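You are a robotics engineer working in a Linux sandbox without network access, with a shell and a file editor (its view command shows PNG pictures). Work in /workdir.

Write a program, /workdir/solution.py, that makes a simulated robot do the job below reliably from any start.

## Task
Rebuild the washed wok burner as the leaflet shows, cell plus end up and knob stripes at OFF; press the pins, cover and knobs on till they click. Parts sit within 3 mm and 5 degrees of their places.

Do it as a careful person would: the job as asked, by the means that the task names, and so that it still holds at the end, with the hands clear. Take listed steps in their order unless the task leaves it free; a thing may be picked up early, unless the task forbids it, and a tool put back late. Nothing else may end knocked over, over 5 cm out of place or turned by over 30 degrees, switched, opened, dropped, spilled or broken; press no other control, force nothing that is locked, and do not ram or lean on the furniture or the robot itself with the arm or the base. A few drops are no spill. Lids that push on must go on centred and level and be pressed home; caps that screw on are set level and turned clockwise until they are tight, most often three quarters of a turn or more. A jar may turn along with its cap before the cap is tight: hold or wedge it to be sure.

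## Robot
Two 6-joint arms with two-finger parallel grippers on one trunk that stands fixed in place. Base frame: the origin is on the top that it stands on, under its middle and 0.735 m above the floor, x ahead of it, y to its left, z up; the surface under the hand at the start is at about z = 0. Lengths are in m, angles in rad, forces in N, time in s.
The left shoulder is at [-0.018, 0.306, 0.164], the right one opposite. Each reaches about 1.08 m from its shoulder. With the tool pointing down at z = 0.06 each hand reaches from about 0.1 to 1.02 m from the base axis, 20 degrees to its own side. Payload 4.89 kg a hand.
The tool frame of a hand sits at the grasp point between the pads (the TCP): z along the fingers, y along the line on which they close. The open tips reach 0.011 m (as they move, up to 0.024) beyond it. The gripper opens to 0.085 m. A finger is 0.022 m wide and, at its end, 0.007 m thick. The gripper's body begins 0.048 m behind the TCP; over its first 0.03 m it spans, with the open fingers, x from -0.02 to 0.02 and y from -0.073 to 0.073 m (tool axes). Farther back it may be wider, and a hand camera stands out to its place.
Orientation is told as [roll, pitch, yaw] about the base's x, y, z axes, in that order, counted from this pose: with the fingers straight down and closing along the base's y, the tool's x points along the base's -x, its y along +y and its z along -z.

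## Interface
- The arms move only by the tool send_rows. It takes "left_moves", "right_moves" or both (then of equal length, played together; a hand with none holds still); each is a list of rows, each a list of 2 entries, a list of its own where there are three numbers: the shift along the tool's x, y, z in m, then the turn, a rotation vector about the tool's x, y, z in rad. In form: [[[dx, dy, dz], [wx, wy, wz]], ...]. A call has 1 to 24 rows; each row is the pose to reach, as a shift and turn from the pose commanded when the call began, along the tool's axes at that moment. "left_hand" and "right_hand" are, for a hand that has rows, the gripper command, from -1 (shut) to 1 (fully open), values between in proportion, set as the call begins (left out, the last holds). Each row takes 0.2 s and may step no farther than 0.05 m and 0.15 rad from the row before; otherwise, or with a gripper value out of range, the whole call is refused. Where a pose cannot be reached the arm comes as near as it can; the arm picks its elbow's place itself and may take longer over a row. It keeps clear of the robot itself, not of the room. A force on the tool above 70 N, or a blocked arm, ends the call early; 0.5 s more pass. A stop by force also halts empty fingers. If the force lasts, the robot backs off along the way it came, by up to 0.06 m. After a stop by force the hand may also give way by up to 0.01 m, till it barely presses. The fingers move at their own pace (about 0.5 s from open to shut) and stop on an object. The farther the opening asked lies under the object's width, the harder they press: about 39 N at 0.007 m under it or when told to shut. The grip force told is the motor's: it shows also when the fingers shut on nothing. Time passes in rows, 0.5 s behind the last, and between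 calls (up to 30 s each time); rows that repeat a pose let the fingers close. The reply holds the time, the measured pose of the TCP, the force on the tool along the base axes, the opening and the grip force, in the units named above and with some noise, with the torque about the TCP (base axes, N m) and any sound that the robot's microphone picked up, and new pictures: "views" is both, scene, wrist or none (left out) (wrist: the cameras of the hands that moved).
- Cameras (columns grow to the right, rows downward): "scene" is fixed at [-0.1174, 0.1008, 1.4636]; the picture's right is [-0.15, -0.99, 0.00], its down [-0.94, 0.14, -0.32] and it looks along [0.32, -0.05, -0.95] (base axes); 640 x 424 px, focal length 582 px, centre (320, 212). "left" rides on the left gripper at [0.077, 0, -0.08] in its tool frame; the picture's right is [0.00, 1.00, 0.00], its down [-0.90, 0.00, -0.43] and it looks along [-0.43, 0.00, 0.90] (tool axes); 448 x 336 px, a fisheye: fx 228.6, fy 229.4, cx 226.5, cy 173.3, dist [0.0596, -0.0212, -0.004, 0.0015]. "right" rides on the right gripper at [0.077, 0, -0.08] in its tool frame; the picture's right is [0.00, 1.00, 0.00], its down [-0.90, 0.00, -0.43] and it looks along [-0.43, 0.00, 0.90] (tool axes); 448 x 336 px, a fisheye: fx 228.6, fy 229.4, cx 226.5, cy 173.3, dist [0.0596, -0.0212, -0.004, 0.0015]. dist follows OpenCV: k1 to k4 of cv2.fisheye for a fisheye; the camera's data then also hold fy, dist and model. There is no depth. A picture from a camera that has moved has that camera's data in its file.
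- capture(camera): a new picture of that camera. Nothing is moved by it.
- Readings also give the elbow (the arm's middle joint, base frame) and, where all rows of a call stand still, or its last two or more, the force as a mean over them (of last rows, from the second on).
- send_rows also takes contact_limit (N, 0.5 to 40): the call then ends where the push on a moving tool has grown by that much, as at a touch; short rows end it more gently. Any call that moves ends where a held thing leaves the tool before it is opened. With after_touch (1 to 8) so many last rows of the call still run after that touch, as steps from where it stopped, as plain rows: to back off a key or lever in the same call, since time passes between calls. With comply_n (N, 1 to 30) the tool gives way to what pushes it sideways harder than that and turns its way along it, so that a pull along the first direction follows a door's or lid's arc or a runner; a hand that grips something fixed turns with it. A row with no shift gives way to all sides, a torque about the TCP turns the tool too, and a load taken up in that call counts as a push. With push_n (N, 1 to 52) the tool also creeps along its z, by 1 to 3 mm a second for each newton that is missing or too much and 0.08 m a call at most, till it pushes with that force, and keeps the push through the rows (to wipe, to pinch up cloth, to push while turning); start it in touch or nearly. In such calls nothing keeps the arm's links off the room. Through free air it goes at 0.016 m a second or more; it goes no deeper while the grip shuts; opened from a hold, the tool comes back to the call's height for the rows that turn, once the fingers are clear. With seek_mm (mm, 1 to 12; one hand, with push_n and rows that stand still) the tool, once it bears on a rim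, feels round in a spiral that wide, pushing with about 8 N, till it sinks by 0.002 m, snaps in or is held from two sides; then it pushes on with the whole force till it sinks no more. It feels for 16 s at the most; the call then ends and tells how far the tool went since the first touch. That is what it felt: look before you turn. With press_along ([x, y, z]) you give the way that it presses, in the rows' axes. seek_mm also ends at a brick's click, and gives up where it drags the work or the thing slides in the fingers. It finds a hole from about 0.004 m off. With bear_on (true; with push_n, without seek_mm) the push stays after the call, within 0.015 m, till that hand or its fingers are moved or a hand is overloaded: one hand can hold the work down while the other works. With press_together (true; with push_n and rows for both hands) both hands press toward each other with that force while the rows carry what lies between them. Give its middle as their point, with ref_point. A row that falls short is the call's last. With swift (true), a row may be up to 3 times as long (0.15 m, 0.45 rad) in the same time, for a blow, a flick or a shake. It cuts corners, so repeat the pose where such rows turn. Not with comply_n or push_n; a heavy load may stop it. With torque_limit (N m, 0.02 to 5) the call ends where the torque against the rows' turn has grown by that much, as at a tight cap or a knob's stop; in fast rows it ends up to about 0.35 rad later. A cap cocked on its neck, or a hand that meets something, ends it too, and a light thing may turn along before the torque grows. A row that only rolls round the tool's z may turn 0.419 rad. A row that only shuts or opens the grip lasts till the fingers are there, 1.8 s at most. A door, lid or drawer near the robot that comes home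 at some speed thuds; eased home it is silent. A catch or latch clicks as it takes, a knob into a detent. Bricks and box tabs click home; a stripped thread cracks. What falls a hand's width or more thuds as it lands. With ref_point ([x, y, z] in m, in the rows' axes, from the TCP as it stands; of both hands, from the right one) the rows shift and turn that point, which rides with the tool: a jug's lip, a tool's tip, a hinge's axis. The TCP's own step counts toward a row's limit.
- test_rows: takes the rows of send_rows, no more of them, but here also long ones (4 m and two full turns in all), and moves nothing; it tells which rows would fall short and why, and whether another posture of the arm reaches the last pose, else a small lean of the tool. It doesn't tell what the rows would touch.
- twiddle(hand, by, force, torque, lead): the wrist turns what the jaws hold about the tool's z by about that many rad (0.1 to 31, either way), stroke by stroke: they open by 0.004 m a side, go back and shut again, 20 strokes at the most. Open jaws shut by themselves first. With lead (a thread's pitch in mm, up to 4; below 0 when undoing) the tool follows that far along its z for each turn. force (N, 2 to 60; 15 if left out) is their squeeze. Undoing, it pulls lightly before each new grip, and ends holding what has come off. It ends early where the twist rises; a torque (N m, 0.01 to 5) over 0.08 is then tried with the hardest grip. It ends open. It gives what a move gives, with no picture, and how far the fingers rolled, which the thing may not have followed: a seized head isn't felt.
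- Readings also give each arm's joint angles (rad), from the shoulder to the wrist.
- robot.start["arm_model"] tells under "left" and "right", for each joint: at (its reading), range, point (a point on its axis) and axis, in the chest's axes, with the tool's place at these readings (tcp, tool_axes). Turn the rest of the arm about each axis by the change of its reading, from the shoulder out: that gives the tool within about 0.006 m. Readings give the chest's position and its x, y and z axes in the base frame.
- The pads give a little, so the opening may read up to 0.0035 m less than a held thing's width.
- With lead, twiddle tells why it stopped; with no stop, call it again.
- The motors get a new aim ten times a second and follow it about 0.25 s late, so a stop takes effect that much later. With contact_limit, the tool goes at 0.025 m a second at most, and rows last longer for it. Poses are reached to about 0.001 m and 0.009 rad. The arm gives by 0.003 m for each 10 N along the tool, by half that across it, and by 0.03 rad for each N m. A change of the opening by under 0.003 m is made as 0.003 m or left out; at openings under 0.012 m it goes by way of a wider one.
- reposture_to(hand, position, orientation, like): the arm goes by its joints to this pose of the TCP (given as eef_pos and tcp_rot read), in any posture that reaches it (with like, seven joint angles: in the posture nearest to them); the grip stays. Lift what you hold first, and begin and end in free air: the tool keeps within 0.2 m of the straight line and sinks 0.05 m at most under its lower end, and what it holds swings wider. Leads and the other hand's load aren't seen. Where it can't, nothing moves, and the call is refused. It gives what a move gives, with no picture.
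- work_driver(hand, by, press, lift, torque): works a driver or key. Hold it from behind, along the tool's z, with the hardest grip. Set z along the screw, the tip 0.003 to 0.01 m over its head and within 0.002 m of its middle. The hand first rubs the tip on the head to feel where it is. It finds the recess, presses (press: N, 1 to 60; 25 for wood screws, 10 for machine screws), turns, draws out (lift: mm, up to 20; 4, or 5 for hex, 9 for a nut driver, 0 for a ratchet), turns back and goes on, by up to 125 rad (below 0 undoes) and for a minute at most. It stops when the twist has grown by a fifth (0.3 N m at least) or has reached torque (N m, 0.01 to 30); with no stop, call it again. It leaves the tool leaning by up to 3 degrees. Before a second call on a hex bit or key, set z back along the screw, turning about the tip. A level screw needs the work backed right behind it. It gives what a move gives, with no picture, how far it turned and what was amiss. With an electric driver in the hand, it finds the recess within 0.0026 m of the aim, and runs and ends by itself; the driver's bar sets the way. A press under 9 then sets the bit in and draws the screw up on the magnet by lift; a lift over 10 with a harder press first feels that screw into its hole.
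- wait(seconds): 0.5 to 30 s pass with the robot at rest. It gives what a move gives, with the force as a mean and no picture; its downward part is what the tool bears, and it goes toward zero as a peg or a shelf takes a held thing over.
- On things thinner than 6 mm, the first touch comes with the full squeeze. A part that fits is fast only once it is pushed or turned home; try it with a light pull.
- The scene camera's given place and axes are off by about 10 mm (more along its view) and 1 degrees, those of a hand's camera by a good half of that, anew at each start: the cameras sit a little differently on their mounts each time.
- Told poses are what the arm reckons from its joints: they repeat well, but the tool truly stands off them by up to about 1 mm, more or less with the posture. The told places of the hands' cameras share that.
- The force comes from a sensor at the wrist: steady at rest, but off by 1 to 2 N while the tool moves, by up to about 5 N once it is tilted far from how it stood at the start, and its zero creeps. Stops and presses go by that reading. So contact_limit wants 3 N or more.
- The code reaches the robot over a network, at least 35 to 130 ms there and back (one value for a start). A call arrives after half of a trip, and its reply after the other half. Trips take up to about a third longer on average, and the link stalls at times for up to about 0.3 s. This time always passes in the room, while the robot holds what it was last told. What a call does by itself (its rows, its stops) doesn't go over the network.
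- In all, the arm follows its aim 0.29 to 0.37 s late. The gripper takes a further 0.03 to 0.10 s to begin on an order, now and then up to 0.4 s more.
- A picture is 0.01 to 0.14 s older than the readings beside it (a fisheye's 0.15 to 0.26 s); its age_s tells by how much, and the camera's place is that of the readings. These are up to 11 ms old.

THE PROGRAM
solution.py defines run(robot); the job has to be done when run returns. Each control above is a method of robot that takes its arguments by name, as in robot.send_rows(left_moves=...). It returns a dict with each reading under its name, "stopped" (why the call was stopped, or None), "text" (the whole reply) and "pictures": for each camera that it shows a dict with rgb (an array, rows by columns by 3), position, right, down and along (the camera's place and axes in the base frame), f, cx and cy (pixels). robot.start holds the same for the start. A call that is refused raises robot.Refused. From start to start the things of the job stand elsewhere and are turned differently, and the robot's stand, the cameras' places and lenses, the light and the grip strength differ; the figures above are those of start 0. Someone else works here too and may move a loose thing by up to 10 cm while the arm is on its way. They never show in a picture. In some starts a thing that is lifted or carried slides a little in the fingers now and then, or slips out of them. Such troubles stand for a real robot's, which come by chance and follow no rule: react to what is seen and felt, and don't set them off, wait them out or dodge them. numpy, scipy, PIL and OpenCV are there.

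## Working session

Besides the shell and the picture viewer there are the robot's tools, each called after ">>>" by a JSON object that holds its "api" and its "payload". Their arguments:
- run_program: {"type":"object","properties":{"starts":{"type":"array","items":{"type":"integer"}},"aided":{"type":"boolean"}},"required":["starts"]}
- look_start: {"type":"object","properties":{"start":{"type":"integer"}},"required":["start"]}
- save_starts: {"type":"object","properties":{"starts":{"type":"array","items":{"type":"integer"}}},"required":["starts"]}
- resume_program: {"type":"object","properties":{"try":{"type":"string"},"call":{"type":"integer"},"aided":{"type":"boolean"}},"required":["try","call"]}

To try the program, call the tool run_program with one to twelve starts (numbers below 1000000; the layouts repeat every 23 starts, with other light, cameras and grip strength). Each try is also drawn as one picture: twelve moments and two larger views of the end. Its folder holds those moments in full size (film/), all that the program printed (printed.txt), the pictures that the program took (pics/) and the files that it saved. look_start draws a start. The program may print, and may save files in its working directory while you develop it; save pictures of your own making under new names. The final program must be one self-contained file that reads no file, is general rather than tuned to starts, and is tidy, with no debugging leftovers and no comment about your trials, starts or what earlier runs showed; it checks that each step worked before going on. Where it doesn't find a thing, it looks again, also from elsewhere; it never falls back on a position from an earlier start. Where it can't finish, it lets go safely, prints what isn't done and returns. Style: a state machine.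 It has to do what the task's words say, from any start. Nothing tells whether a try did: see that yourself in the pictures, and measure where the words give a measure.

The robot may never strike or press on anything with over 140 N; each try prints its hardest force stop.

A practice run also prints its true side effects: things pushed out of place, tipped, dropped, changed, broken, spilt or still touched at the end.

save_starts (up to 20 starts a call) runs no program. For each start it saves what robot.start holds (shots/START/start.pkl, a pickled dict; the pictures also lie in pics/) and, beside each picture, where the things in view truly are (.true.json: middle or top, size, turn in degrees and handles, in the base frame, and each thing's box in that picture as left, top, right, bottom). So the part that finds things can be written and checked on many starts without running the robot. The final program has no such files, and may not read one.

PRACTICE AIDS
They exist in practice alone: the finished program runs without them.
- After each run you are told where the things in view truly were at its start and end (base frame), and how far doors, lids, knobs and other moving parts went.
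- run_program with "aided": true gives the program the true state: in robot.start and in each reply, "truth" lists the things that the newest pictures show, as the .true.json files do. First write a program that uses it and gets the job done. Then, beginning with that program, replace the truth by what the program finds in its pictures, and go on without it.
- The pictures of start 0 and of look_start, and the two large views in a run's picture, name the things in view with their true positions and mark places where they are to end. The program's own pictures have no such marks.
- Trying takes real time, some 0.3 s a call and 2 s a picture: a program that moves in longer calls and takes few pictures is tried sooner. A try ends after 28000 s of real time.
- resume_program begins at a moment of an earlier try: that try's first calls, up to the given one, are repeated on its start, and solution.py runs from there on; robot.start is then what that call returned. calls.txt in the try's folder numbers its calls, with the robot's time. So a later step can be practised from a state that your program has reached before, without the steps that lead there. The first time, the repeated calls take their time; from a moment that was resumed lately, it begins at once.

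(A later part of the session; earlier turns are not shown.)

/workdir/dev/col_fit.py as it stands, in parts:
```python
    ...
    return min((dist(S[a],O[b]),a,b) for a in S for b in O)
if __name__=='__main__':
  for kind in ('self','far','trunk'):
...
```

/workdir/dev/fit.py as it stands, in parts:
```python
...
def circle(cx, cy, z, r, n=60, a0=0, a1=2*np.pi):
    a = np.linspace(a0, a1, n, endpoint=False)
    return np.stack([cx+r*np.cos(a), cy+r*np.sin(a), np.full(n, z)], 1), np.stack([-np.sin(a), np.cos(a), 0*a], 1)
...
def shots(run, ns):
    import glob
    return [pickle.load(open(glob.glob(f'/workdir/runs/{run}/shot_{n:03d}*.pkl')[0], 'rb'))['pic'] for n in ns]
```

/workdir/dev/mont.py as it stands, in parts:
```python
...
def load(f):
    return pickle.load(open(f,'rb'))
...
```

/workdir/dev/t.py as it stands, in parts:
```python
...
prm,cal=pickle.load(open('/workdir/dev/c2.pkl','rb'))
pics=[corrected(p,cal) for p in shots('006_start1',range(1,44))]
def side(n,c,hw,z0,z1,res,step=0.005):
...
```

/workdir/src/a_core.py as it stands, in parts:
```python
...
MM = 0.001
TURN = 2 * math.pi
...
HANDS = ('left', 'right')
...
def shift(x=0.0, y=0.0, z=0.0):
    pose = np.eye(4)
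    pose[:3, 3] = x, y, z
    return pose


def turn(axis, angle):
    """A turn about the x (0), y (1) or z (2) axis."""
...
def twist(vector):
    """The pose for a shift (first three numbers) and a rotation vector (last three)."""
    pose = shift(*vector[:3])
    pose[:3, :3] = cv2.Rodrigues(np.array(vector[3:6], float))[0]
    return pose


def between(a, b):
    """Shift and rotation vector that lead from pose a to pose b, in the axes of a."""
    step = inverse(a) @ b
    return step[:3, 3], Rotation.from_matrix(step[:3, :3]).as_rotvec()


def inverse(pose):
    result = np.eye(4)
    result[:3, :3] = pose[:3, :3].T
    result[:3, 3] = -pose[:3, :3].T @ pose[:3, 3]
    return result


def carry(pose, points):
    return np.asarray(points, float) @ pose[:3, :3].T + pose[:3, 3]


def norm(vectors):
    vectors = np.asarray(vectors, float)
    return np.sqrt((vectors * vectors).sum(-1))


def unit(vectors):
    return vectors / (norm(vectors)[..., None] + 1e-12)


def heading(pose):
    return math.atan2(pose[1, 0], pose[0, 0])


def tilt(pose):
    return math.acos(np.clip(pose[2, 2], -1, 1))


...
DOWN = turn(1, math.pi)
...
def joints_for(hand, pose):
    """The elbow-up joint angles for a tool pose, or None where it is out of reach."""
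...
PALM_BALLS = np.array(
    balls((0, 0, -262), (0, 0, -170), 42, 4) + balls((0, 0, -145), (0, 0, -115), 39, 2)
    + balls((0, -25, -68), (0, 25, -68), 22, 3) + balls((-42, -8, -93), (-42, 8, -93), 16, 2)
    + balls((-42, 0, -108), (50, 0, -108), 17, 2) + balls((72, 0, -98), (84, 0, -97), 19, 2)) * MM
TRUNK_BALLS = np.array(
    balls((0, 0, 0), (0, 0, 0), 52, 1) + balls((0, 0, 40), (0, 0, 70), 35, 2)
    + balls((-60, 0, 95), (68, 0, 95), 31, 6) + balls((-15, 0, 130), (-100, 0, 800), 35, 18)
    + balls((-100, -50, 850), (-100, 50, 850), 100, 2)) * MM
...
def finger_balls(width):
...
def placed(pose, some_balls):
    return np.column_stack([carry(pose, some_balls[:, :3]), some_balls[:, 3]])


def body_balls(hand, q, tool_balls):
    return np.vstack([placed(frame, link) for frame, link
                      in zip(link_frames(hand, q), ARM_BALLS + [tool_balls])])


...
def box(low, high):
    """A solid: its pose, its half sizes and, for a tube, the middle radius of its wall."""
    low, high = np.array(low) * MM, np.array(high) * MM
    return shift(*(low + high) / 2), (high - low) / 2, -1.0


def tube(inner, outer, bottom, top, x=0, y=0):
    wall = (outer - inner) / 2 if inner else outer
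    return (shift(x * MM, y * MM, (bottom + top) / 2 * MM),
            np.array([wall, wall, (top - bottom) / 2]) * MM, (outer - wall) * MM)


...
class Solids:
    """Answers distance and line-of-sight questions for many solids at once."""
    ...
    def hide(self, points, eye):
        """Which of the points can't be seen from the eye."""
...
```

View /workdir/pics/a.png

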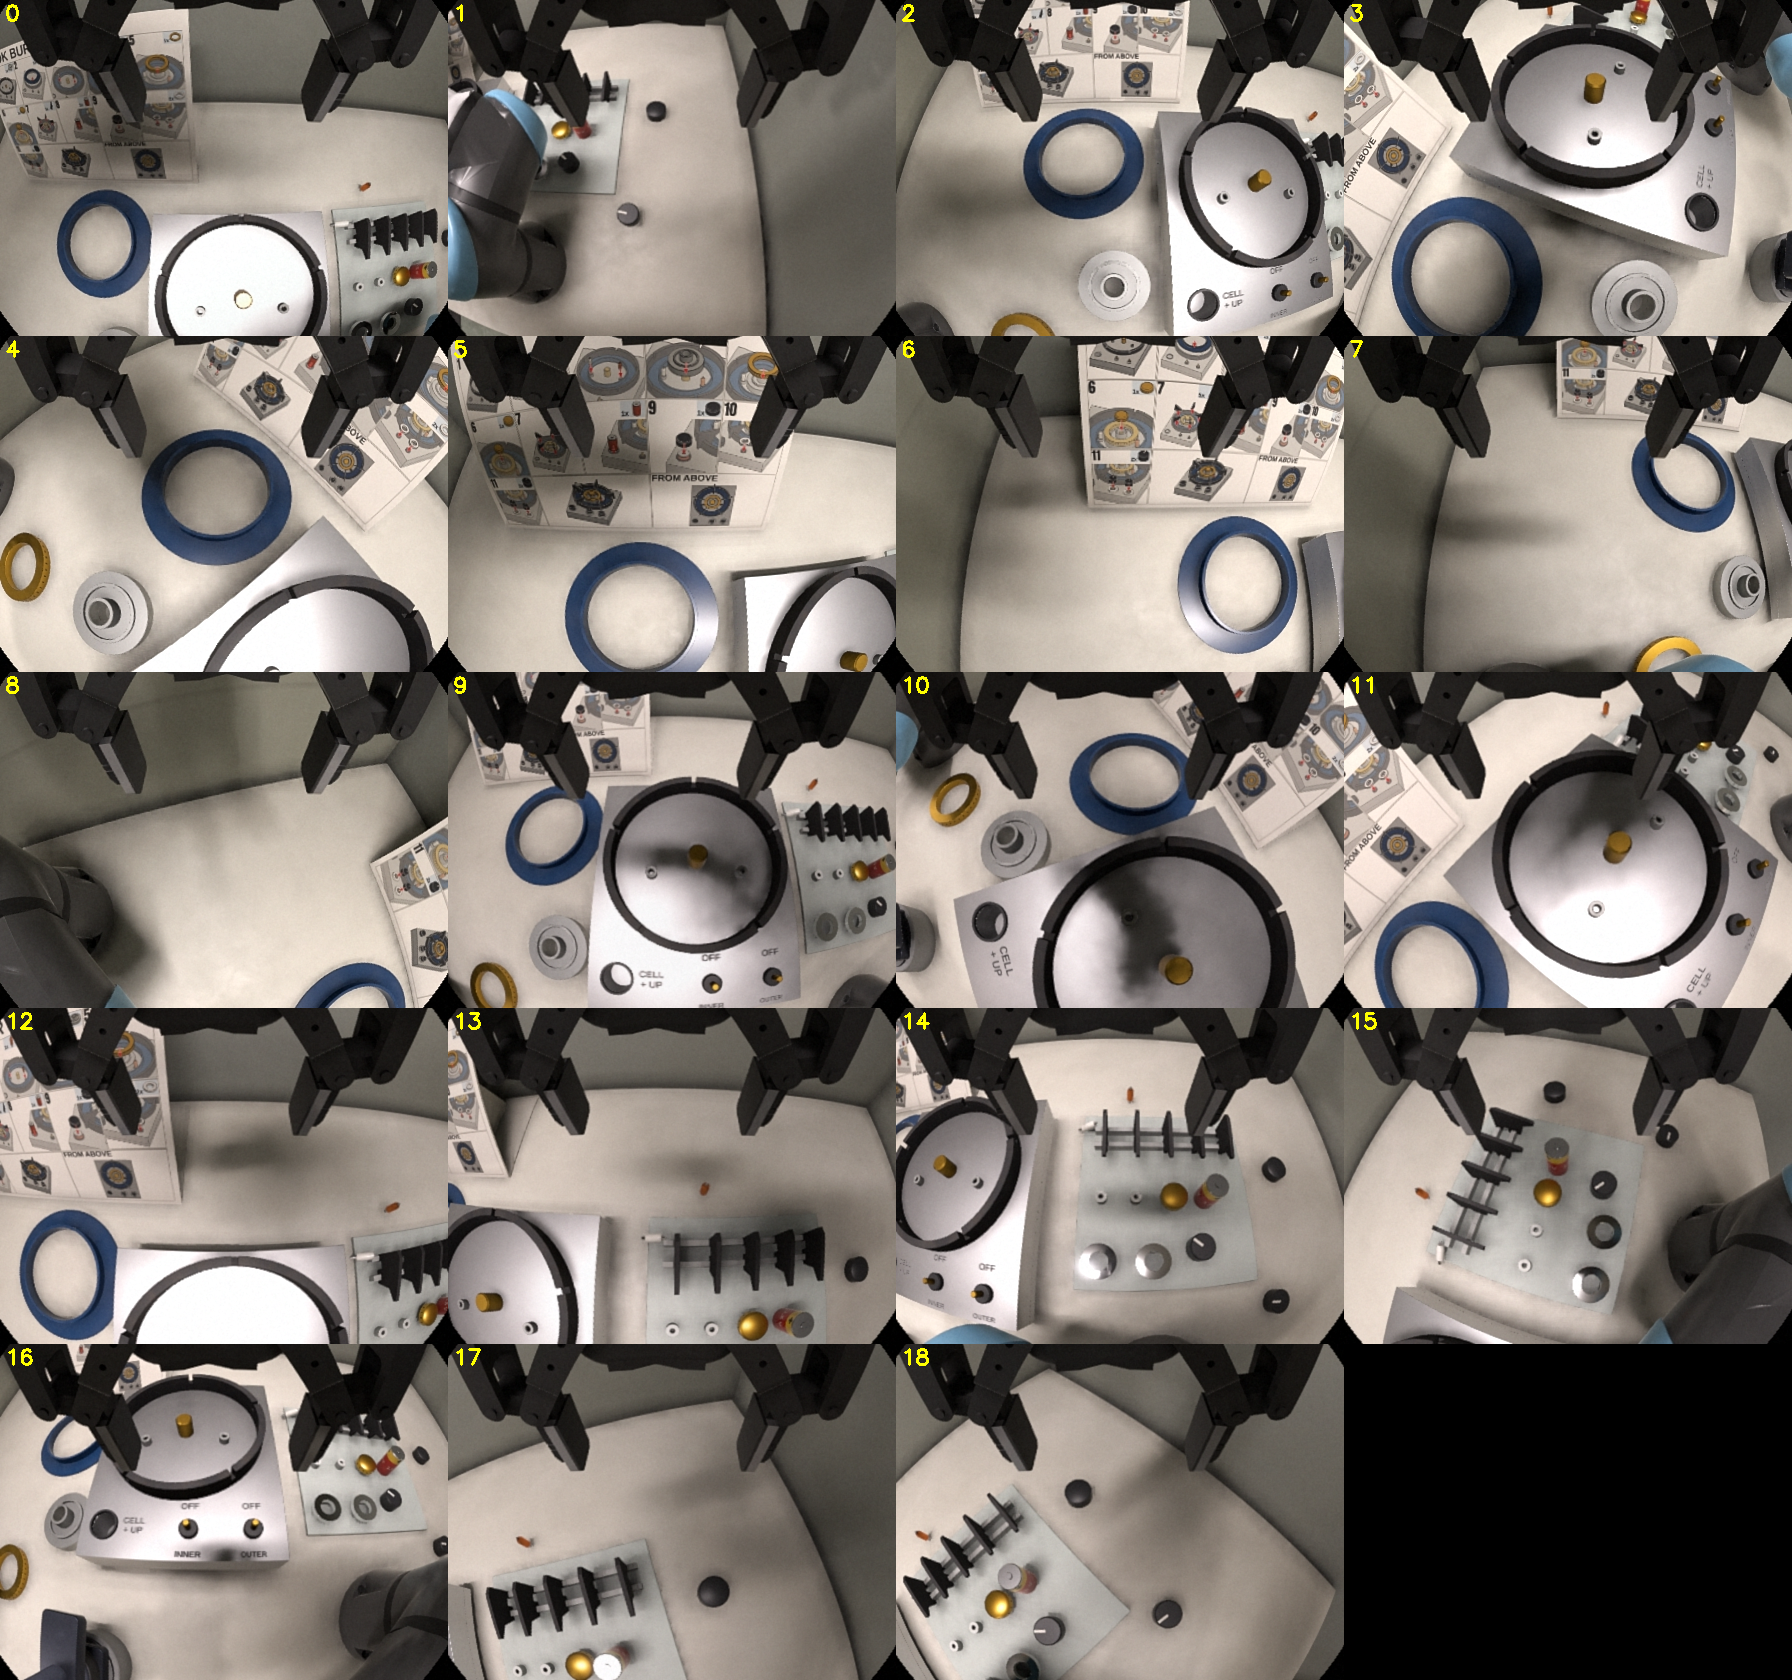

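View /workdir/pics/b.png

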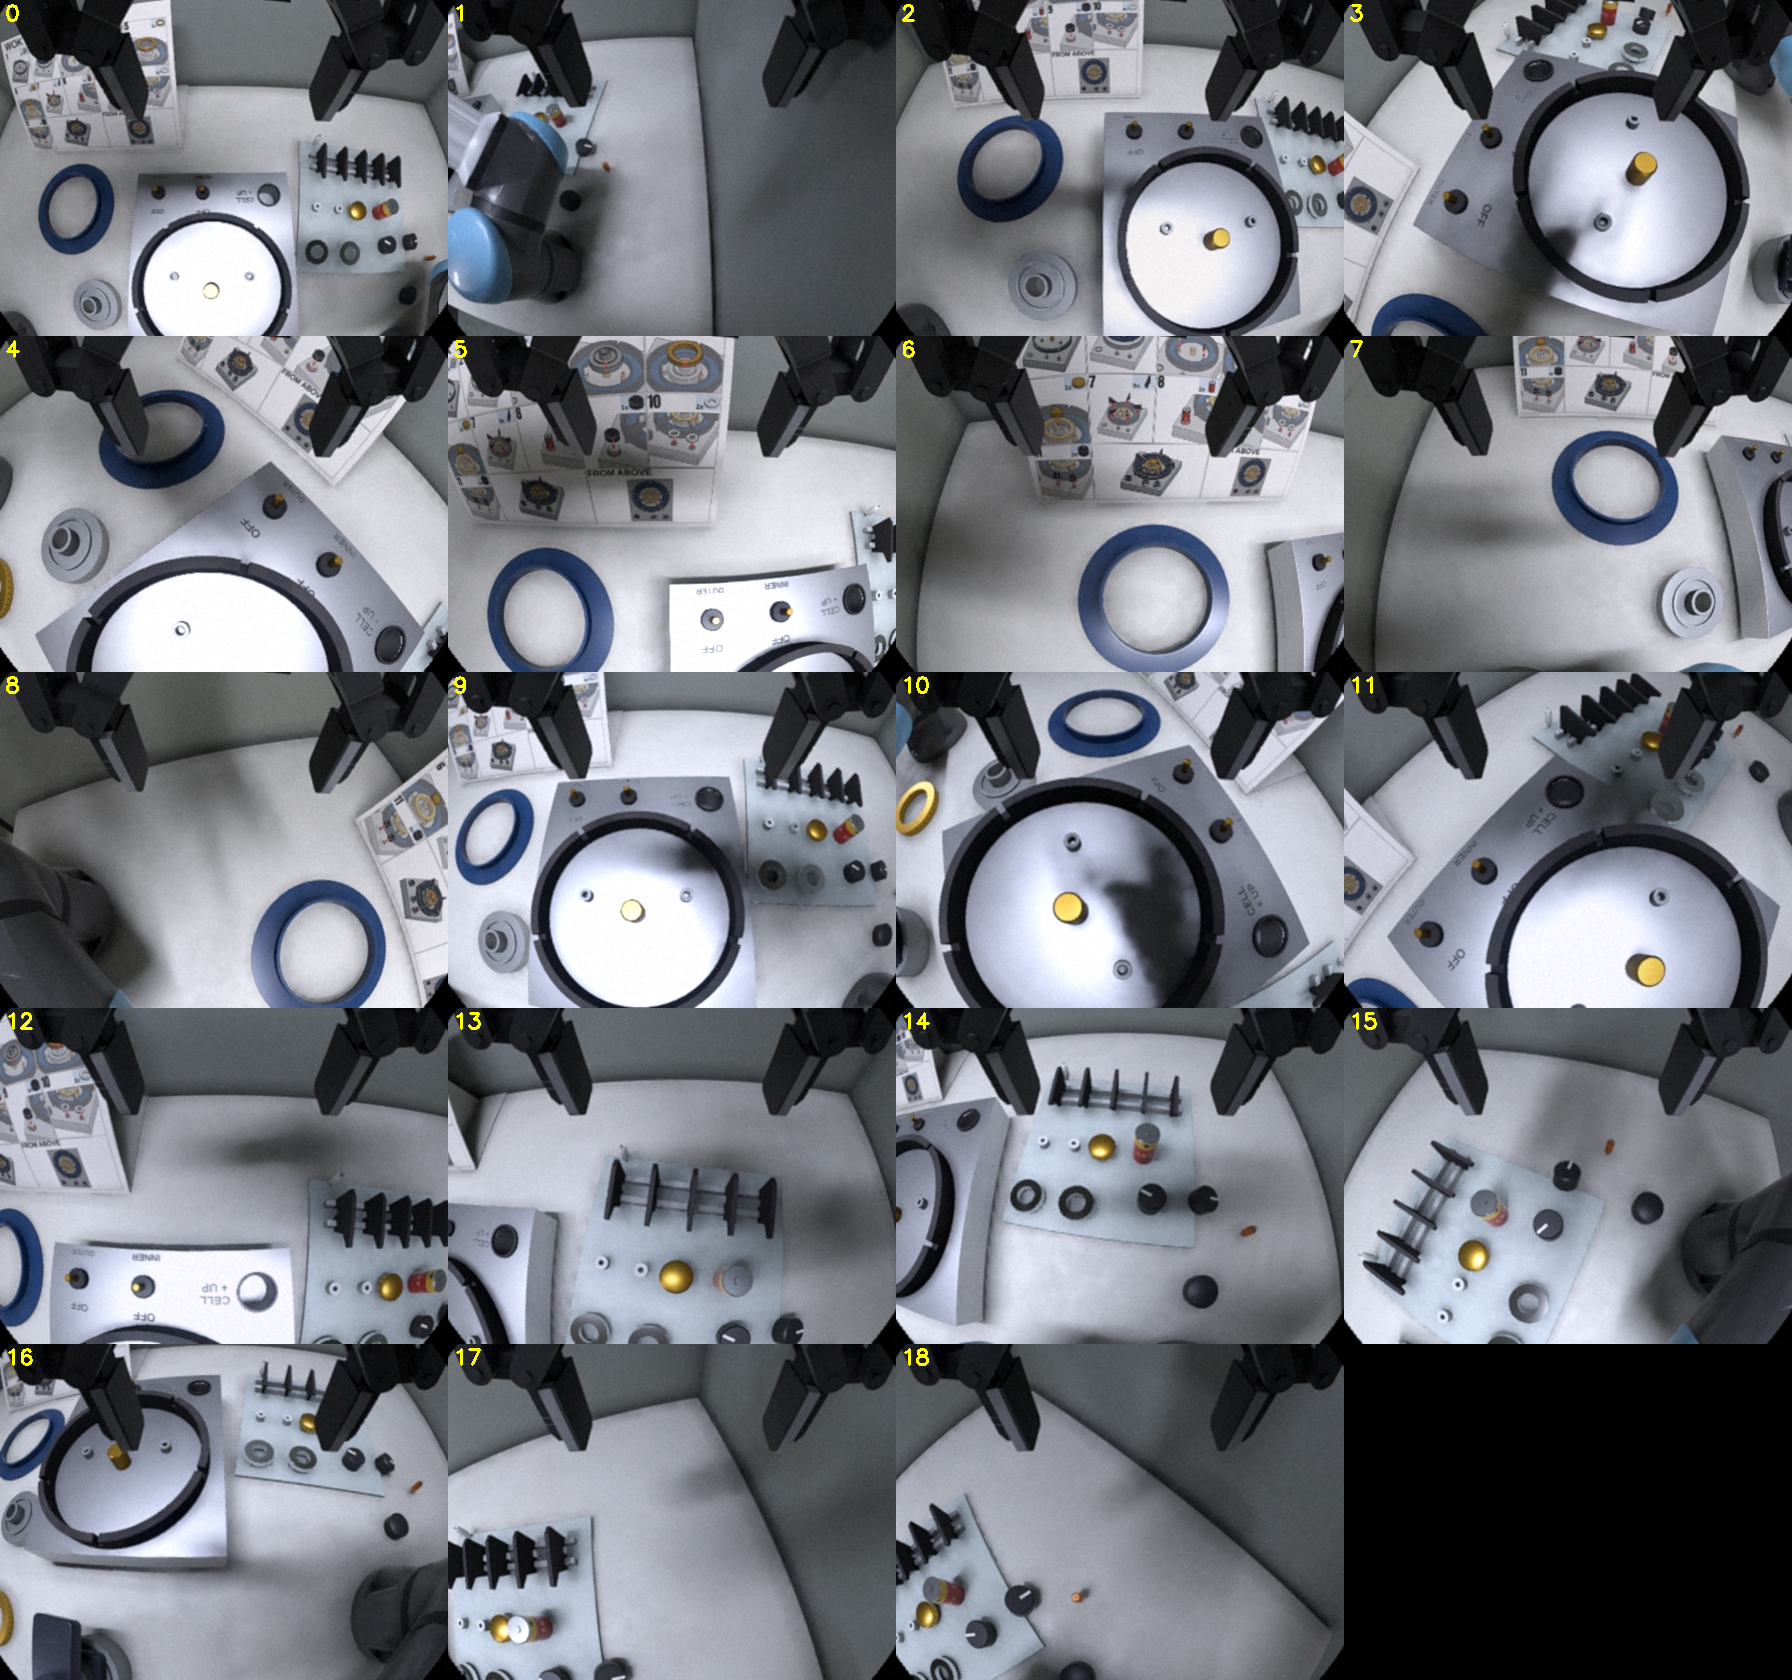

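```bash
cd /workdir && cat > src/c_models.py <<'E'


# ---------------------------------------------------------------- edge models (sizes in mm)
# An edge sample is five vectors: its place, its direction, the normals of its two faces and,
# in the fifth, whether it shows when both faces are turned to the eye.

def edge_samples(points, tangents, first, second, sharp):
    vectors = np.broadcast_arrays(np.asarray(points) * MM, tangents, first, second, float(sharp))
    return np.stack(vectors, -2).reshape(-1, 5, 3)


def straight(a, b, first, second, step=4):
    a, b = np.array(a, float), np.array(b, float)
    count = int(np.clip(norm(b - a) / step, 2, 24))
    points = a + (b - a) * ((np.arange(count) + 0.5) / count)[:, None]
    return edge_samples(points, unit(b - a), np.array(first), np.array(second), True)


def turned(profile, x=0, y=0):
    """Edges of a round body; the (radius, height) profile runs with the material on its left."""
    profile = np.array(profile, float)
    steps = np.diff(profile, axis=0)
    normals = unit(steps[:, ::-1] * [1, -1])

    def around(pairs, angles):
        radius, height = np.reshape(pairs, (-1, 2)).T[:, :, None]
        return np.stack(np.broadcast_arrays(radius * np.cos(angles), radius * np.sin(angles), height), -1)

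    edges = []
    for corner, first, second in zip(profile[1:], normals, normals[1:]):
        angles = np.linspace(0, TURN, int(np.clip(corner[0] * 2, 10, 90)), endpoint=False)
        edges.append(edge_samples(around(corner, angles) + [x, y, 0], around((1, 0), angles + TURN / 4),
                                  around(first, angles), around(second, angles), first @ second < 0.8))
    angles = np.linspace(0, TURN, 48, endpoint=False)
    for corner, step, normal in zip(profile, steps, normals):
        if normal[0] > 0.3:
            count = math.ceil(norm(step) / 3.5)
            points = corner + step * ((np.arange(count) + 0.5) / count)[:, None]
            edges.append(edge_samples(around(points, angles) + [x, y, 0], around(unit(step), angles),
                                      around(normal, angles - TURN / 96),
                                      around(normal, angles + TURN / 96), False))
    return np.vstack(edges)


def slab(outline, near, far):
    """Edges of a plate between two values of y; its (x, z) outline runs anticlockwise."""
    corners = np.insert(np.array(outline, float), 1, 0, axis=1)
    following = np.roll(corners, -1, 0)
    normals = unit((following - corners)[:, ::-1] * [1, 0, -1])
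    across = np.array([0.0, 1.0, 0.0])
    edges = []
    for a, b, normal, before in zip(corners, following, normals, np.roll(normals, 1, 0)):
        edges += [straight(a + across * near, b + across * near, normal, -across),
                  straight(a + across * far, b + across * far, normal, across),
                  straight(a + across * near, a + across * far, normal, before)]
    return np.vstack(edges)


def block(low, high):
    (x0, y0, z0), (x1, y1, z1) = low, high
    return slab([(x0, z0), (x1, z0), (x1, z1), (x0, z1)], y0, y1)


def edges_moved(pose, edges):
    result = edges.copy()
    result[:, :4] = edges[:, :4] @ pose[:3, :3].T
    result[:, 0] += pose[:3, 3]
    return result


class Model:
    """The shape of a thing: edges to match in pictures and solids to keep clear of."""

    def __init__(self, edges, solids):
        self.edges, self.solids = np.vstack(edges), solids
        self.bulk = Solids(solids)
        low, high = self.edges[:, 0].min(0), self.edges[:, 0].max(0)
        self.middle, self.size = (low + high) / 2, norm(high - low) / 2

    def outline(self, eye):
        """The edges seen from an eye given in the thing's frame, and which of them are contours."""
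        sight = eye - self.edges[:, 0]
        first, second = ((self.edges[:, face] * sight).sum(1) > 0 for face in (2, 3))
        shown = np.flatnonzero((first != second) | (first & (self.edges[:, 4, 0] > 0)))
        shown = shown[~self.bulk.hide(self.edges[shown, 0], eye)]
        return self.edges[shown, 0], self.edges[shown, 1], (first != second)[shown]
E
cat > src/e_vision.py <<'E'


# ---------------------------------------------------------------- pictures

def ramp(values, low, high):
    return np.clip((values - low) / (high - low), 0, 1)


def sample(image, pixels):
    pixels = np.asarray(pixels, np.float32)
    flat = pixels.reshape(-1, pixels.shape[-2], 2)
    values = cv2.remap(image, flat, None, cv2.INTER_LINEAR, borderMode=cv2.BORDER_REPLICATE)
    return values.reshape(pixels.shape[:-1] + image.shape[2:])


def grain(image, floor):
    """Edge directions as doubled angles, near length 1 wherever the edge is above the floor."""
    dx, dy = (cv2.Sobel(image, -1, *order, scale=1 / 8) for order in ((1, 0), (0, 1)))
    xx, yy, xy = (dx * dx).mean(2), (dy * dy).mean(2), (dx * dy).mean(2)
    return np.dstack([xx - yy, 2 * xy]) / (xx + yy + floor ** 2)[..., None]


def doubled(directions):
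    x, y = directions[..., 0], directions[..., 1]
    return np.stack([x * x - y * y, 2 * x * y], -1)


class View:
    """A hand camera's picture, with white balance and exposure taken out."""

    def __init__(self, picture, hand, mounts, robot_balls):
        self.hand, self.mounts, self.robot_balls = hand, mounts, robot_balls
        self.told = shift(*picture['position'])
        axes = np.column_stack([picture[axis] for axis in ('right', 'down', 'along')])
        self.told[:3, :3] = Rotation.from_matrix(axes).as_matrix()
        self.focal = np.array([picture['f'], picture['fy']])
        self.centre = np.array([picture['cx'], picture['cy']])
        self.bend = [*picture['dist'][::-1], 1]
        image = cv2.GaussianBlur(picture['rgb'].astype(np.float32), (0, 0), 0.7)
        some = image[::4, ::4].reshape(-1, 3)
        level = some.mean(1)
        pale = some[(level > np.percentile(level, 55)) & (level < np.percentile(level, 90))]
        self.image = image / np.median(pale, 0)
        self.grain = grain(self.image, 0.018)
        self.depth, self.depth_mount = None, None

    @property
    def pose(self):
        return self.told @ self.mounts[self.hand]

    @property
    def eye(self):
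        return self.pose[:3, 3]

    def project(self, points):
        local = carry(inverse(self.pose), points)
        radius = norm(local[..., :2]) + 1e-12
        angle = np.arctan2(radius, local[..., 2])
        scale = angle * np.polyval(self.bend, np.minimum(angle, 1.3) ** 2) / radius
        return self.centre + self.focal * local[..., :2] * scale[..., None]

    def robot_depth(self):
        """For every other pixel, how far off the robot's own body is."""
        if self.depth_mount is not self.mounts[self.hand]:
            rows, columns = self.image.shape[:2]
            flat = (np.dstack(np.meshgrid(np.arange(0, columns, 2), np.arange(0, rows, 2)))
                    - self.centre) / self.focal
            angles = np.linspace(0, 1.3, 50)
            angle = np.interp(norm(flat), angles * np.polyval(self.bend, angles ** 2), angles)
            rays = np.dstack([unit(flat) * np.sin(angle)[..., None], np.cos(angle)])
            rays = rays.astype(np.float32)
            self.depth = np.where(norm(flat) < 1.1, 9, 0).astype(np.float32)
            for *centre, radius in placed(inverse(self.pose), self.robot_balls):
                distance, radius = norm(centre), radius + 1.2 * MM
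                if centre[2] > 0 and distance > radius + 0.01:
                    hit = rays @ np.float32(centre) > math.sqrt(distance ** 2 - radius ** 2)
                    self.depth[hit & (self.depth > distance - radius)] = distance - radius
            self.depth_mount = self.mounts[self.hand]
        return self.depth

    def sees(self, points):
        """The points' pixels, and which of them are in the picture and not behind the robot."""
        pixels = self.project(points)
        limit = np.array(self.image.shape[1::-1]) - 4
        inside = np.all((pixels > 3) & (pixels < limit), -1)
        cells = (np.clip(pixels, 0, limit) / 2 + 0.5).astype(int)
        return pixels, inside & (self.robot_depth()[cells[..., 1], cells[..., 0]] > norm(points - self.eye))

    def outline(self, model, pose, hiders=None):
        """A thing's visible edge points, their pixels, normals and pixel shifts per metre."""
        points, tangents, contour = model.outline(carry(inverse(pose), self.eye))
        points, tangents = carry(pose, points), tangents @ pose[:3, :3].T
        pixels, seen = self.sees(points)
        if hiders is not None and seen.any():
            seen[seen] = ~hiders.hide(points[seen], self.eye)
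        points, pixels, tangents, contour = points[seen], pixels[seen], tangents[seen], contour[seen]
        slopes = (self.project(points[:, None] + 1e-5 * np.eye(3)) - pixels[:, None]) / 1e-5
        normals = unit(np.einsum('ni,nij->nj', tangents, slopes))[:, ::-1] * [1, -1]
        return points, pixels, normals, slopes, contour

    def nearest_edges(self, pixels, normals, reach):
        """How far along each normal an edge lies, and how strong it is."""
        offsets = np.arange(-reach - 1, reach + 1.1, 0.5)
        line = pixels[:, None] + normals[:, None] * offsets[:, None]
        values = sample(self.image, line)
        slope = norm(values[:, 2:] - values[:, :-2]) / math.sqrt(3)
        before, middle, after, offsets = slope[:, :-2], slope[:, 1:-1], slope[:, 2:], offsets[2:-2]
        aligned = (sample(self.grain, line[:, 2:-2]) * doubled(normals)[:, None]).sum(-1)
        peaks = np.where((middle >= before) & (middle > after) & (aligned > 0.15), middle, 0)
        pick = np.arange(len(pixels)), np.argmax(np.sqrt(peaks) * np.exp(-(offsets / reach) ** 2), 1)
        bend = np.minimum(before[pick] - 2 * middle[pick] + after[pick], -1e-6)
        fine = np.clip((before[pick] - after[pick]) / bend, -1, 1) / 4
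        return offsets[pick[1]] + fine, peaks[pick]


def nudged(pose, pivot, change):
    """The pose after a shift and a turn about a pivot, both along the base's axes."""
    return shift(*pivot) @ twist(change) @ shift(*-pivot) @ pose


def fit(model, pose, views, slack, hiders=None, reaches=(5, 3, 2, 1.5), axes=None, calibrate=False):
    """Moves a pose until the model's edges lie on those in the views.

    slack tells how far the pose may be off: in m along, then in rad about, the given axes.
    With calibrate, the mount of the views' camera is fitted too.
    """
    axes = np.eye(3) if axes is None else axes
    both = np.kron(np.eye(2), axes)
    stiffness = 1 / np.r_[slack, [5 * MM] * 3, [0.012] * 3][:12 if calibrate else 6] ** 2
    total = np.zeros(len(stiffness))
    for reach in reaches:
        pivot = carry(pose, model.middle)
        rows, misses, weights = [], [], []
        for view in views:
            points, pixels, normals, slopes, contour = view.outline(model, pose, hiders)
            if len(points) < 6:
                continue
            miss, strength = view.nearest_edges(pixels, normals, reach)
            pull = np.einsum('nij,nj->ni', slopes, normals)
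            row = np.hstack([pull, np.cross(points - pivot, pull)]) @ both
            if calibrate:
                camera = np.hstack([pull, np.cross(points - view.eye, pull)])
                row = np.hstack([row, -camera @ np.kron(np.eye(2), view.pose[:3, :3])])
            rows.append(row)
            misses.append(miss)
            weights.append(ramp(strength, 0.005, 0.05) * np.where(contour | (reach < 2.5), 1, 0.4))
        if not rows:
            break
        rows, misses, weights = np.vstack(rows), np.hstack(misses), np.hstack(weights)
        step = np.zeros(len(stiffness))
        for width in np.array([0.8, 0.5, 0.3, 0.25]) * reach:
            trust = weights / (1 + ((misses - rows @ step) / width) ** 2)
            step = np.linalg.solve(rows.T * trust @ rows + np.diag(stiffness),
                                   rows.T @ (trust * misses) - stiffness * total)
        total += step
        pose = nudged(pose, pivot, both @ step[:6])
        if calibrate:
            views[0].mounts[views[0].hand] = views[0].mounts[views[0].hand] @ twist(step[6:])
    return pose


def match(model, pose, views, hiders=None):
    """The share of a thing's visible edges that the views bear out."""
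    found = looked = 0
    for view in views:
        _, pixels, normals, _, contour = view.outline(model, pose, hiders)
        if len(pixels) >= 6:
            miss, strength = view.nearest_edges(pixels, normals, 2)
            weight = np.where(contour, 1, 0.3)
            found += (weight * ramp(strength, 0.005, 0.025) * ramp(-np.abs(miss), -1.5, -0.7)).sum()
            looked += weight.sum()
    return found / (looked + 10)


def best_shift(model, pose, views, shifts, hiders=None):
    """Tries small shifts of a pose; gives the best one's score and pose."""
    scores, looked = np.zeros(len(shifts)), 10
    for view in views:
        _, pixels, normals, slopes, contour = view.outline(model, pose, hiders)
        if len(pixels) >= 6:
            every = slice(None, None, len(pixels) // 120 + 1)
            tried = pixels[every] + np.einsum('ki,nij->knj', shifts, slopes[every])
            weight = np.where(contour[every], 1, 0.3)
            scores += (sample(view.grain, tried) * doubled(normals[every])).sum(-1) @ weight
            looked += weight.sum()
    best = np.argmax(scores)
    return scores[best] / looked, shift(*shifts[best]) @ pose
E
cat > dev/lib.py <<'E'
import pickle, glob, time, sys, os, json
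for _f in sorted(glob.glob('/workdir/src/[a-y]_*.py')): exec(compile(open(_f).read(), _f, 'exec'))
def rot_of(rpy):
    T=np.eye(4); T[:3,:3]=Rotation.from_euler('xyz', rpy).as_matrix(); return T@DOWN
def all_balls(q, w):
    return np.vstack([body_balls(h, q[h], np.vstack([PALM_BALLS, finger_balls(w[h])])) for h in HANDS]+[TRUNK_BALLS])
def load_views(run, mounts=None):
    mounts = mounts or {h: np.eye(4) for h in HANDS}; out=[]
    if os.path.exists(f'/workdir/runs/{run}/shots.pkl'):
        for s in pickle.load(open(f'/workdir/runs/{run}/shots.pkl','rb')):
            v=View(s['pic'], s['hand'], mounts, all_balls(s['q'], s['w'])); v.raw=s['pic']['rgb']; v.info=s; out.append(v)
    else:
        for f in sorted(glob.glob(f'/workdir/runs/{run}/shot_*.pkl')):
            s=pickle.load(open(f,'rb')); T=shift(*s['pose'][0]); T[:3,:3]=s['pose'][1]
            q=joints_for(s['hand'],T); tb=np.vstack([PALM_BALLS, finger_balls(0.085)])
            B=placed(T,tb)
            v=View(s['pic'], s['hand'], mounts, B); v.raw=s['pic']['rgb']; v.info=s; out.append(v)
    return out, mounts
def draw(view, things, sc=2, mask=False, crop=None, hiders=None, gam=0.75):
    im=cv2.resize(np.ascontiguousarray(view.raw[:,:,::-1]),None,fx=sc,fy=sc,interpolation=cv2.INTER_CUBIC)
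    im=(255*(im/255.)**gam).astype(np.uint8)
    if mask:
        m=cv2.resize((view.robot_depth()<5).astype(np.uint8),im.shape[1::-1],interpolation=cv2.INTER_NEAREST)
        cv2.drawContours(im,cv2.findContours(m,cv2.RETR_LIST,cv2.CHAIN_APPROX_NONE)[0],-1,(0,0,255),1)
    for model,pose in things:
        _,px,_,_,c=view.outline(model,pose,hiders)
        for (u,v),k in zip((px+.5)*sc-.5,c): cv2.circle(im,(int(round(u*4)),int(round(v*4))),3 if sc<4 else 5,(0,255,0) if k else (255,0,255),-1,cv2.LINE_AA,2)
    if crop is not None:
        c=(view.project(np.array(crop[0]))+.5)*sc; im=cv2.getRectSubPix(im,(crop[1],crop[1]),(float(c[0]),float(c[1])))
    return cv2.rotate(im,cv2.ROTATE_180)
def sheet(ims, cols, out='/workdir/pics/a.png'):
    ims=list(ims)
    while len(ims)%cols: ims.append(np.zeros_like(ims[0]))
    cv2.imwrite(out,np.vstack([np.hstack(ims[i:i+cols]) for i in range(0,len(ims),cols)]))
def fit_shape(build, prm, free, pose, views, slack, hiders=None, rounds=(3,2,2,1.5,1.5)):
    prm=dict(prm)
    for reach in rounds:
        m=build(prm); pose=fit(m,pose,views,slack,hiders,(reach,))
        D=[]
        for k in free:
            p2=dict(prm); p2[k]+=1e-4; e=build(p2).edges
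            D.append((e[:,0]-m.edges[:,0])/1e-4 if e.shape==m.edges.shape else (m.edges[:,0]-build({**prm,k:prm[k]-1e-4}).edges[:,0])/1e-4)
        from scipy.spatial import cKDTree
        tree=cKDTree(m.edges[:,0]); A=[];b=[];w=[]
        for v in views:
            P,px,n,sl,c=v.outline(m,pose,hiders)
            if len(P)<6: continue
            idx=tree.query(carry(inverse(pose),P))[1]; miss,st=v.nearest_edges(px,n,reach); pull=np.einsum('nij,nj->ni',sl,n)
            A.append(np.column_stack([(pull*(d[idx]@pose[:3,:3].T)).sum(1) for d in D]+[pull[:,0]*MM,pull[:,1]*MM])); b.append(miss); w.append(ramp(st,.005,.05))
        A=np.vstack(A);b=np.hstack(b);w=np.hstack(w);x=np.zeros(A.shape[1])
        for wd in (.6,.4,.3):
            t=w/(1+((b-A@x)/(wd*reach))**2); H=A.T*t@A+np.eye(len(x))*.3; x=np.linalg.solve(H,A.T@(t*b))
        for k,d in zip(free,x): prm[k]+=d
    sd=np.sqrt(np.diag(np.linalg.inv(H)))*.4
    print({k:f'{prm[k]:.2f}±{s:.2f}' for k,s in zip(free,sd)}, (pose[:3,3]/MM).round(1), 'tilt',round(tilt(pose),3),'match',round(match(build(prm),pose,views,hiders),2))
    return prm,pose
E
python3 - <<'E'
import pickle
p,c=pickle.load(open('/workdir/dev/c2.pkl','rb')); print({k:round(v*1000,2) for k,v in p.items()})
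import json
for t in json.load(open('/workdir/shots/1/pics/000_scene.true.json')): print(t)
E
```

```text
{'x': np.float64(339.43), 'y': np.float64(159.82), 'a': np.float64(-46.92), 'zr': np.float64(100.22), 'zd': np.float64(70.91), 'ri': np.float64(107.98), 'ro': np.float64(117.75), 'sa': 0, 'sw': np.float64(6.86), 'zp': np.float64(98.61), 'rp': np.float64(11.99), 'sxl': np.float64(-18.91), 'syl': np.float64(58.48), 'sxr': np.float64(-19.0), 'syr': np.float64(-58.67), 'zs': np.float64(82.17), 'rs': np.float64(7.31), 'rh': np.float64(3.59), 'kx1': np.float64(-156.95), 'ky1': np.float64(-15.07), 'kx2': np.float64(-156.95), 'ky2': np.float64(-92.0), 'zb': np.float64(77.81), 'rb': np.float64(11.95), 'zk': np.float64(95.43), 'rk': np.float64(3.98), 'cx': np.float64(-152.02), 'cy': np.float64(98.08), 'zc': np.float64(70.98), 'rc': np.float64(20.44), 'rci': np.float64(20.49), 'xb': np.float64(124.51), 'xf': np.float64(-194.76), 'w': np.float64(134.57)}
time_s
things
```

```bash
cd /workdir && cat > dev/meas.py <<'E'
exec(open('/workdir/dev/lib.py').read())
def truth(s):
    out={}
    for f in glob.glob(f'/workdir/shots/{s}/pics/*.true.json'):
        for t in json.load(open(f))['things']: out[t['name'],tuple(np.round(t['middle'],3))]=t
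    return list(out.values())
def case(m):
    zd=m['zd']; E=[block((m['xf'],-m['w'],m['zf']),(m['xb'],m['w'],zd)), turned([(m['ro']+.1,zd),(m['ro'],zd),(m['ro'],m['zr']),(m['ri'],m['zr']),(m['ri'],zd),(m['ri']-.1,zd)])]
    E.append(turned([(13,zd),(m['rp'],zd),(m['rp'],m['zp']),(0,m['zp'])]))
    S=[box((m['xf'],-m['w'],0),(m['xb'],m['w'],zd)),tube(m['ri'],m['ro'],zd,m['zr']),tube(0,m['rp'],zd,m['zp'])]
    for y in (m['sy'],-m['sy']):
        E.append(turned([(9,zd),(m['rs'],zd),(m['rs'],m['zs']),(m['rh'],m['zs']),(m['rh'],m['zs']-.1)],m['sx'],y)); S.append(tube(0,m['rs'],zd,m['zs'],m['sx'],y))
    for y in (m['ky1'],m['ky2']):
        E.append(turned([(13,zd),(m['rb'],zd),(m['rb'],m['zb']),(m['rk'],m['zb']),(m['rk'],m['zk']),(0,m['zk'])],m['kx'],y)); S+= [tube(0,m['rb'],zd,m['zb'],m['kx'],y),tube(0,m['rk'],zd,m['zk'],m['kx'],y)]
    E.append(turned([(22,zd),(m['rc'],zd),(m['rc'],m['zc']),(m['rci'],m['zc']),(m['rci'],m['zc']-.1)],m['cx'],m['cy']))
    for k in range(5):
        for sg in (-1,1):
            y=sg*m['sw']/2
            E.append(edges_moved(turn(2,k*TURN/5),np.vstack([straight((109,y,m['zr']),(117,y,m['zr']),(0,0,1),(0,-sg,0),2),straight((108,y,91),(108,y,99),(-1,0,0),(0,-sg,0),2),straight((118,y,91),(118,y,99),(1,0,0),(0,-sg,0),2)])))
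    return Model(E,S)
CASE=dict(zd=70.5,zf=3,xf=-195,xb=125,w=135,ro=118,ri=108,zr=100,rp=12,zp=98,sy=58.6,sx=-19,rs=7.4,zs=82,rh=3.4,ky1=-15,ky2=-92,kx=-157,rb=12,zb=78,rk=4,zk=95.4,cx=-152,cy=98,rc=20.5,zc=72,rci=17.5,sw=7)
def case_pose(s):
    t=[t for t in truth(s) if 'case' in t['name']][0]; a=math.radians(t['turn_deg']+90)
    return shift(*t['middle'][:2])@turn(2,a)@shift(0.035)
FLAT=[.02,.02,1e-6,1e-6,1e-6,.05]
def calibrated(run,s):
    V,M=load_views(run); T=case_pose(s); m=case(CASE)
    for h in HANDS:
        W=[v for v in V if v.hand==h]
        if W:
            T=fit(m,T,W,FLAT,reaches=(9,7,5,3,2,1.5),calibrate=True)
            d=between(np.eye(4),M[h]); print(run,h,(d[0]/MM).round(1),d[1].round(4),(T[:2,3]/MM).round(1),round(heading(T),4),round(match(m,T,W),2))
    return V,M,T
if __name__=='__main__':
    print(truth(1)[0])
    for run,s in (('006_start1',1),('004_start0',0),('009_start2',2),('009_start3',3),('009_start5',5),('009_start22',22)):
        t=time.time(); V,M,T=calibrated(run,s); print(time.time()-t)
        if s==1:
            prm,T=fit_shape(case,CASE,[k for k in CASE if k not in ()],T,V,FLAT)
            sheet([draw(V[i],[(case(prm),T)],2,True) for i in (2,8,12,20)],2)
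E
python3 dev/meas.py
```

```text
Traceback (most recent call last):
  File "/workdir/dev/meas.py", line 35, in <module>
    print(truth(1)[0])
          ~~~~~^^^
  File "/workdir/dev/meas.py", line 5, in truth
    for t in json.load(open(f))['things']: out[t['name'],tuple(np.round(t['middle'],3))]=t
                                                                        ~^^^^^^^^^^
KeyError: 'middle'
```

```bash
cd /workdir && head -c 900 shots/1/pics/000_scene.true.json
```

```text
{"time_s": 0.0, "things": [{"name": "wok burner case", "centre": [0.304, 0.161, 0.05], "size": [0.27, 0.32, 0.1], "yaw": -93.0, "tilt": 0, "foot_top_z": [0.0, 0.1], "box": [243, 165, 344, 266]}, {"name": "blue drip pan", "centre": [0.428, 0.45, 0.01], "size": [0.212, 0.212, 0.02], "yaw": -90.0, "tilt": 0, "foot_top_z": [0.0, 0.02], "box": [210, 156, 263, 199]}, {"name": "burner head", "centre": [0.221, 0.39, 0.022], "size": [0.1, 0.1, 0.044], "yaw": 22.0, "tilt": 0, "foot_top_z": [0.0, 0.044], "box": [221, 210, 246, 236]}, {"name": "brass flame ring", "centre": [0.171, 0.562, 0.008], "size": [0.104, 0.104, 0.016], "yaw": -143.0, "tilt": 0, "foot_top_z": [0.0, 0.016]}, {"name": "brass centre burner", "centre": [0.349, -0.062, 0.019], "size": [0.04, 0.04, 0.022], "yaw": -116.0, "tilt": 0, "foot_top_z": [0.008, 0.03], "box": [354, 210, 365, 221]}, {"name": "red cell", "centre": [0.364, -0.1
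```

```bash
cd /workdir && sed -i "s/t\['middle'\]/t['centre']/g; s/t\['turn_deg'\]/t['yaw']/" dev/meas.py && python3 dev/meas.py
```

```text
{'name': 'wok burner case', 'centre': [0.304, 0.161, 0.05], 'size': [0.27, 0.32, 0.1], 'yaw': -93.0, 'tilt': 0, 'foot_top_z': [0.0, 0.1], 'box': [44, -94, 298, 74]}
006_start1 right [-1.5  2.4 -1.7] [-0.0122  0.0042 -0.0079] [339.4 159.8] -0.0467 0.83
4.480729103088379
{'zd': '70.73±0.01', 'zf': '1.87±0.06', 'xf': '-194.76±0.02', 'xb': '124.79±0.03', 'w': '134.67±0.02', 'ro': '117.81±0.01', 'ri': '107.97±0.01', 'zr': '100.05±0.01', 'rp': '11.95±0.01', 'zp': '98.45±0.04', 'sy': '58.63±0.02', 'sx': '-18.92±0.02', 'rs': '7.45±0.01', 'zs': '81.92±0.03', 'rh': '3.64±0.03', 'ky1': '-15.07±0.02', 'ky2': '-92.06±0.02', 'kx': '-157.00±0.01', 'rb': '11.91±0.01', 'zb': '77.82±0.03', 'rk': '3.87±0.01', 'zk': '95.37±0.05', 'cx': '-152.19±0.02', 'cy': '98.44±0.03', 'rc': '20.84±0.02', 'zc': '71.29±0.04', 'rci': '16.99±0.04', 'sw': '6.91±0.03'} [339.4 159.8  -0. ] tilt 0.0 match 0.84
004_start0 left [-1.1 -0.1 -4.1] [ 0.0052 -0.0017 -0.0029] [325.3  62.2] -0.0806 0.74
004_start0 right [-0.4 -3.9  8.7] [-0.0021 -0.0016 -0.0001] [320.8  66.2] -0.0792 0.77
2.7171456813812256
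009_start2 left [0.6 1.4 6.2] [-0.0065  0.0062 -0.0043] [ 343.6 -134.9] -0.1085 0.83
009_start2 right [ 7.8 -7.9 -1.2] [ 0.0106 -0.0124 -0.0033] [ 342.4 -134.9] -0.1103 0.84
2.148632287979126
009_start3 left [4.2 2.4 1.9] [ 0.0013  0.0028 -0.0065] [270.8 -34. ] -3.1251 0.81
009_start3 right [ 4.9 -2.5 12.6] [-0.0007 -0.0005  0.005 ] [273.  -34.2] -3.1273 0.81
2.109748601913452
009_start5 left [-3.3  6.1  8.1] [-0.0113  0.0108  0.0003] [388.3 -34.6] 0.0009 0.81
009_start5 right [ -4.8   2.3 -10.7] [0.0033 0.0077 0.01  ] [388.1 -34.6] -0.0005 0.78
2.081713914871216
009_start22 left [ 2.8  2.5 -2.5] [ 0.003  -0.0042  0.0011] [ 341.1 -117.7] 0.0055 0.83
009_start22 right [-3.3  4.  -8.8] [ 0.0022  0.0007 -0.0076] [ 341.2 -117.3] 0.0055 0.82
2.1304237842559814
```

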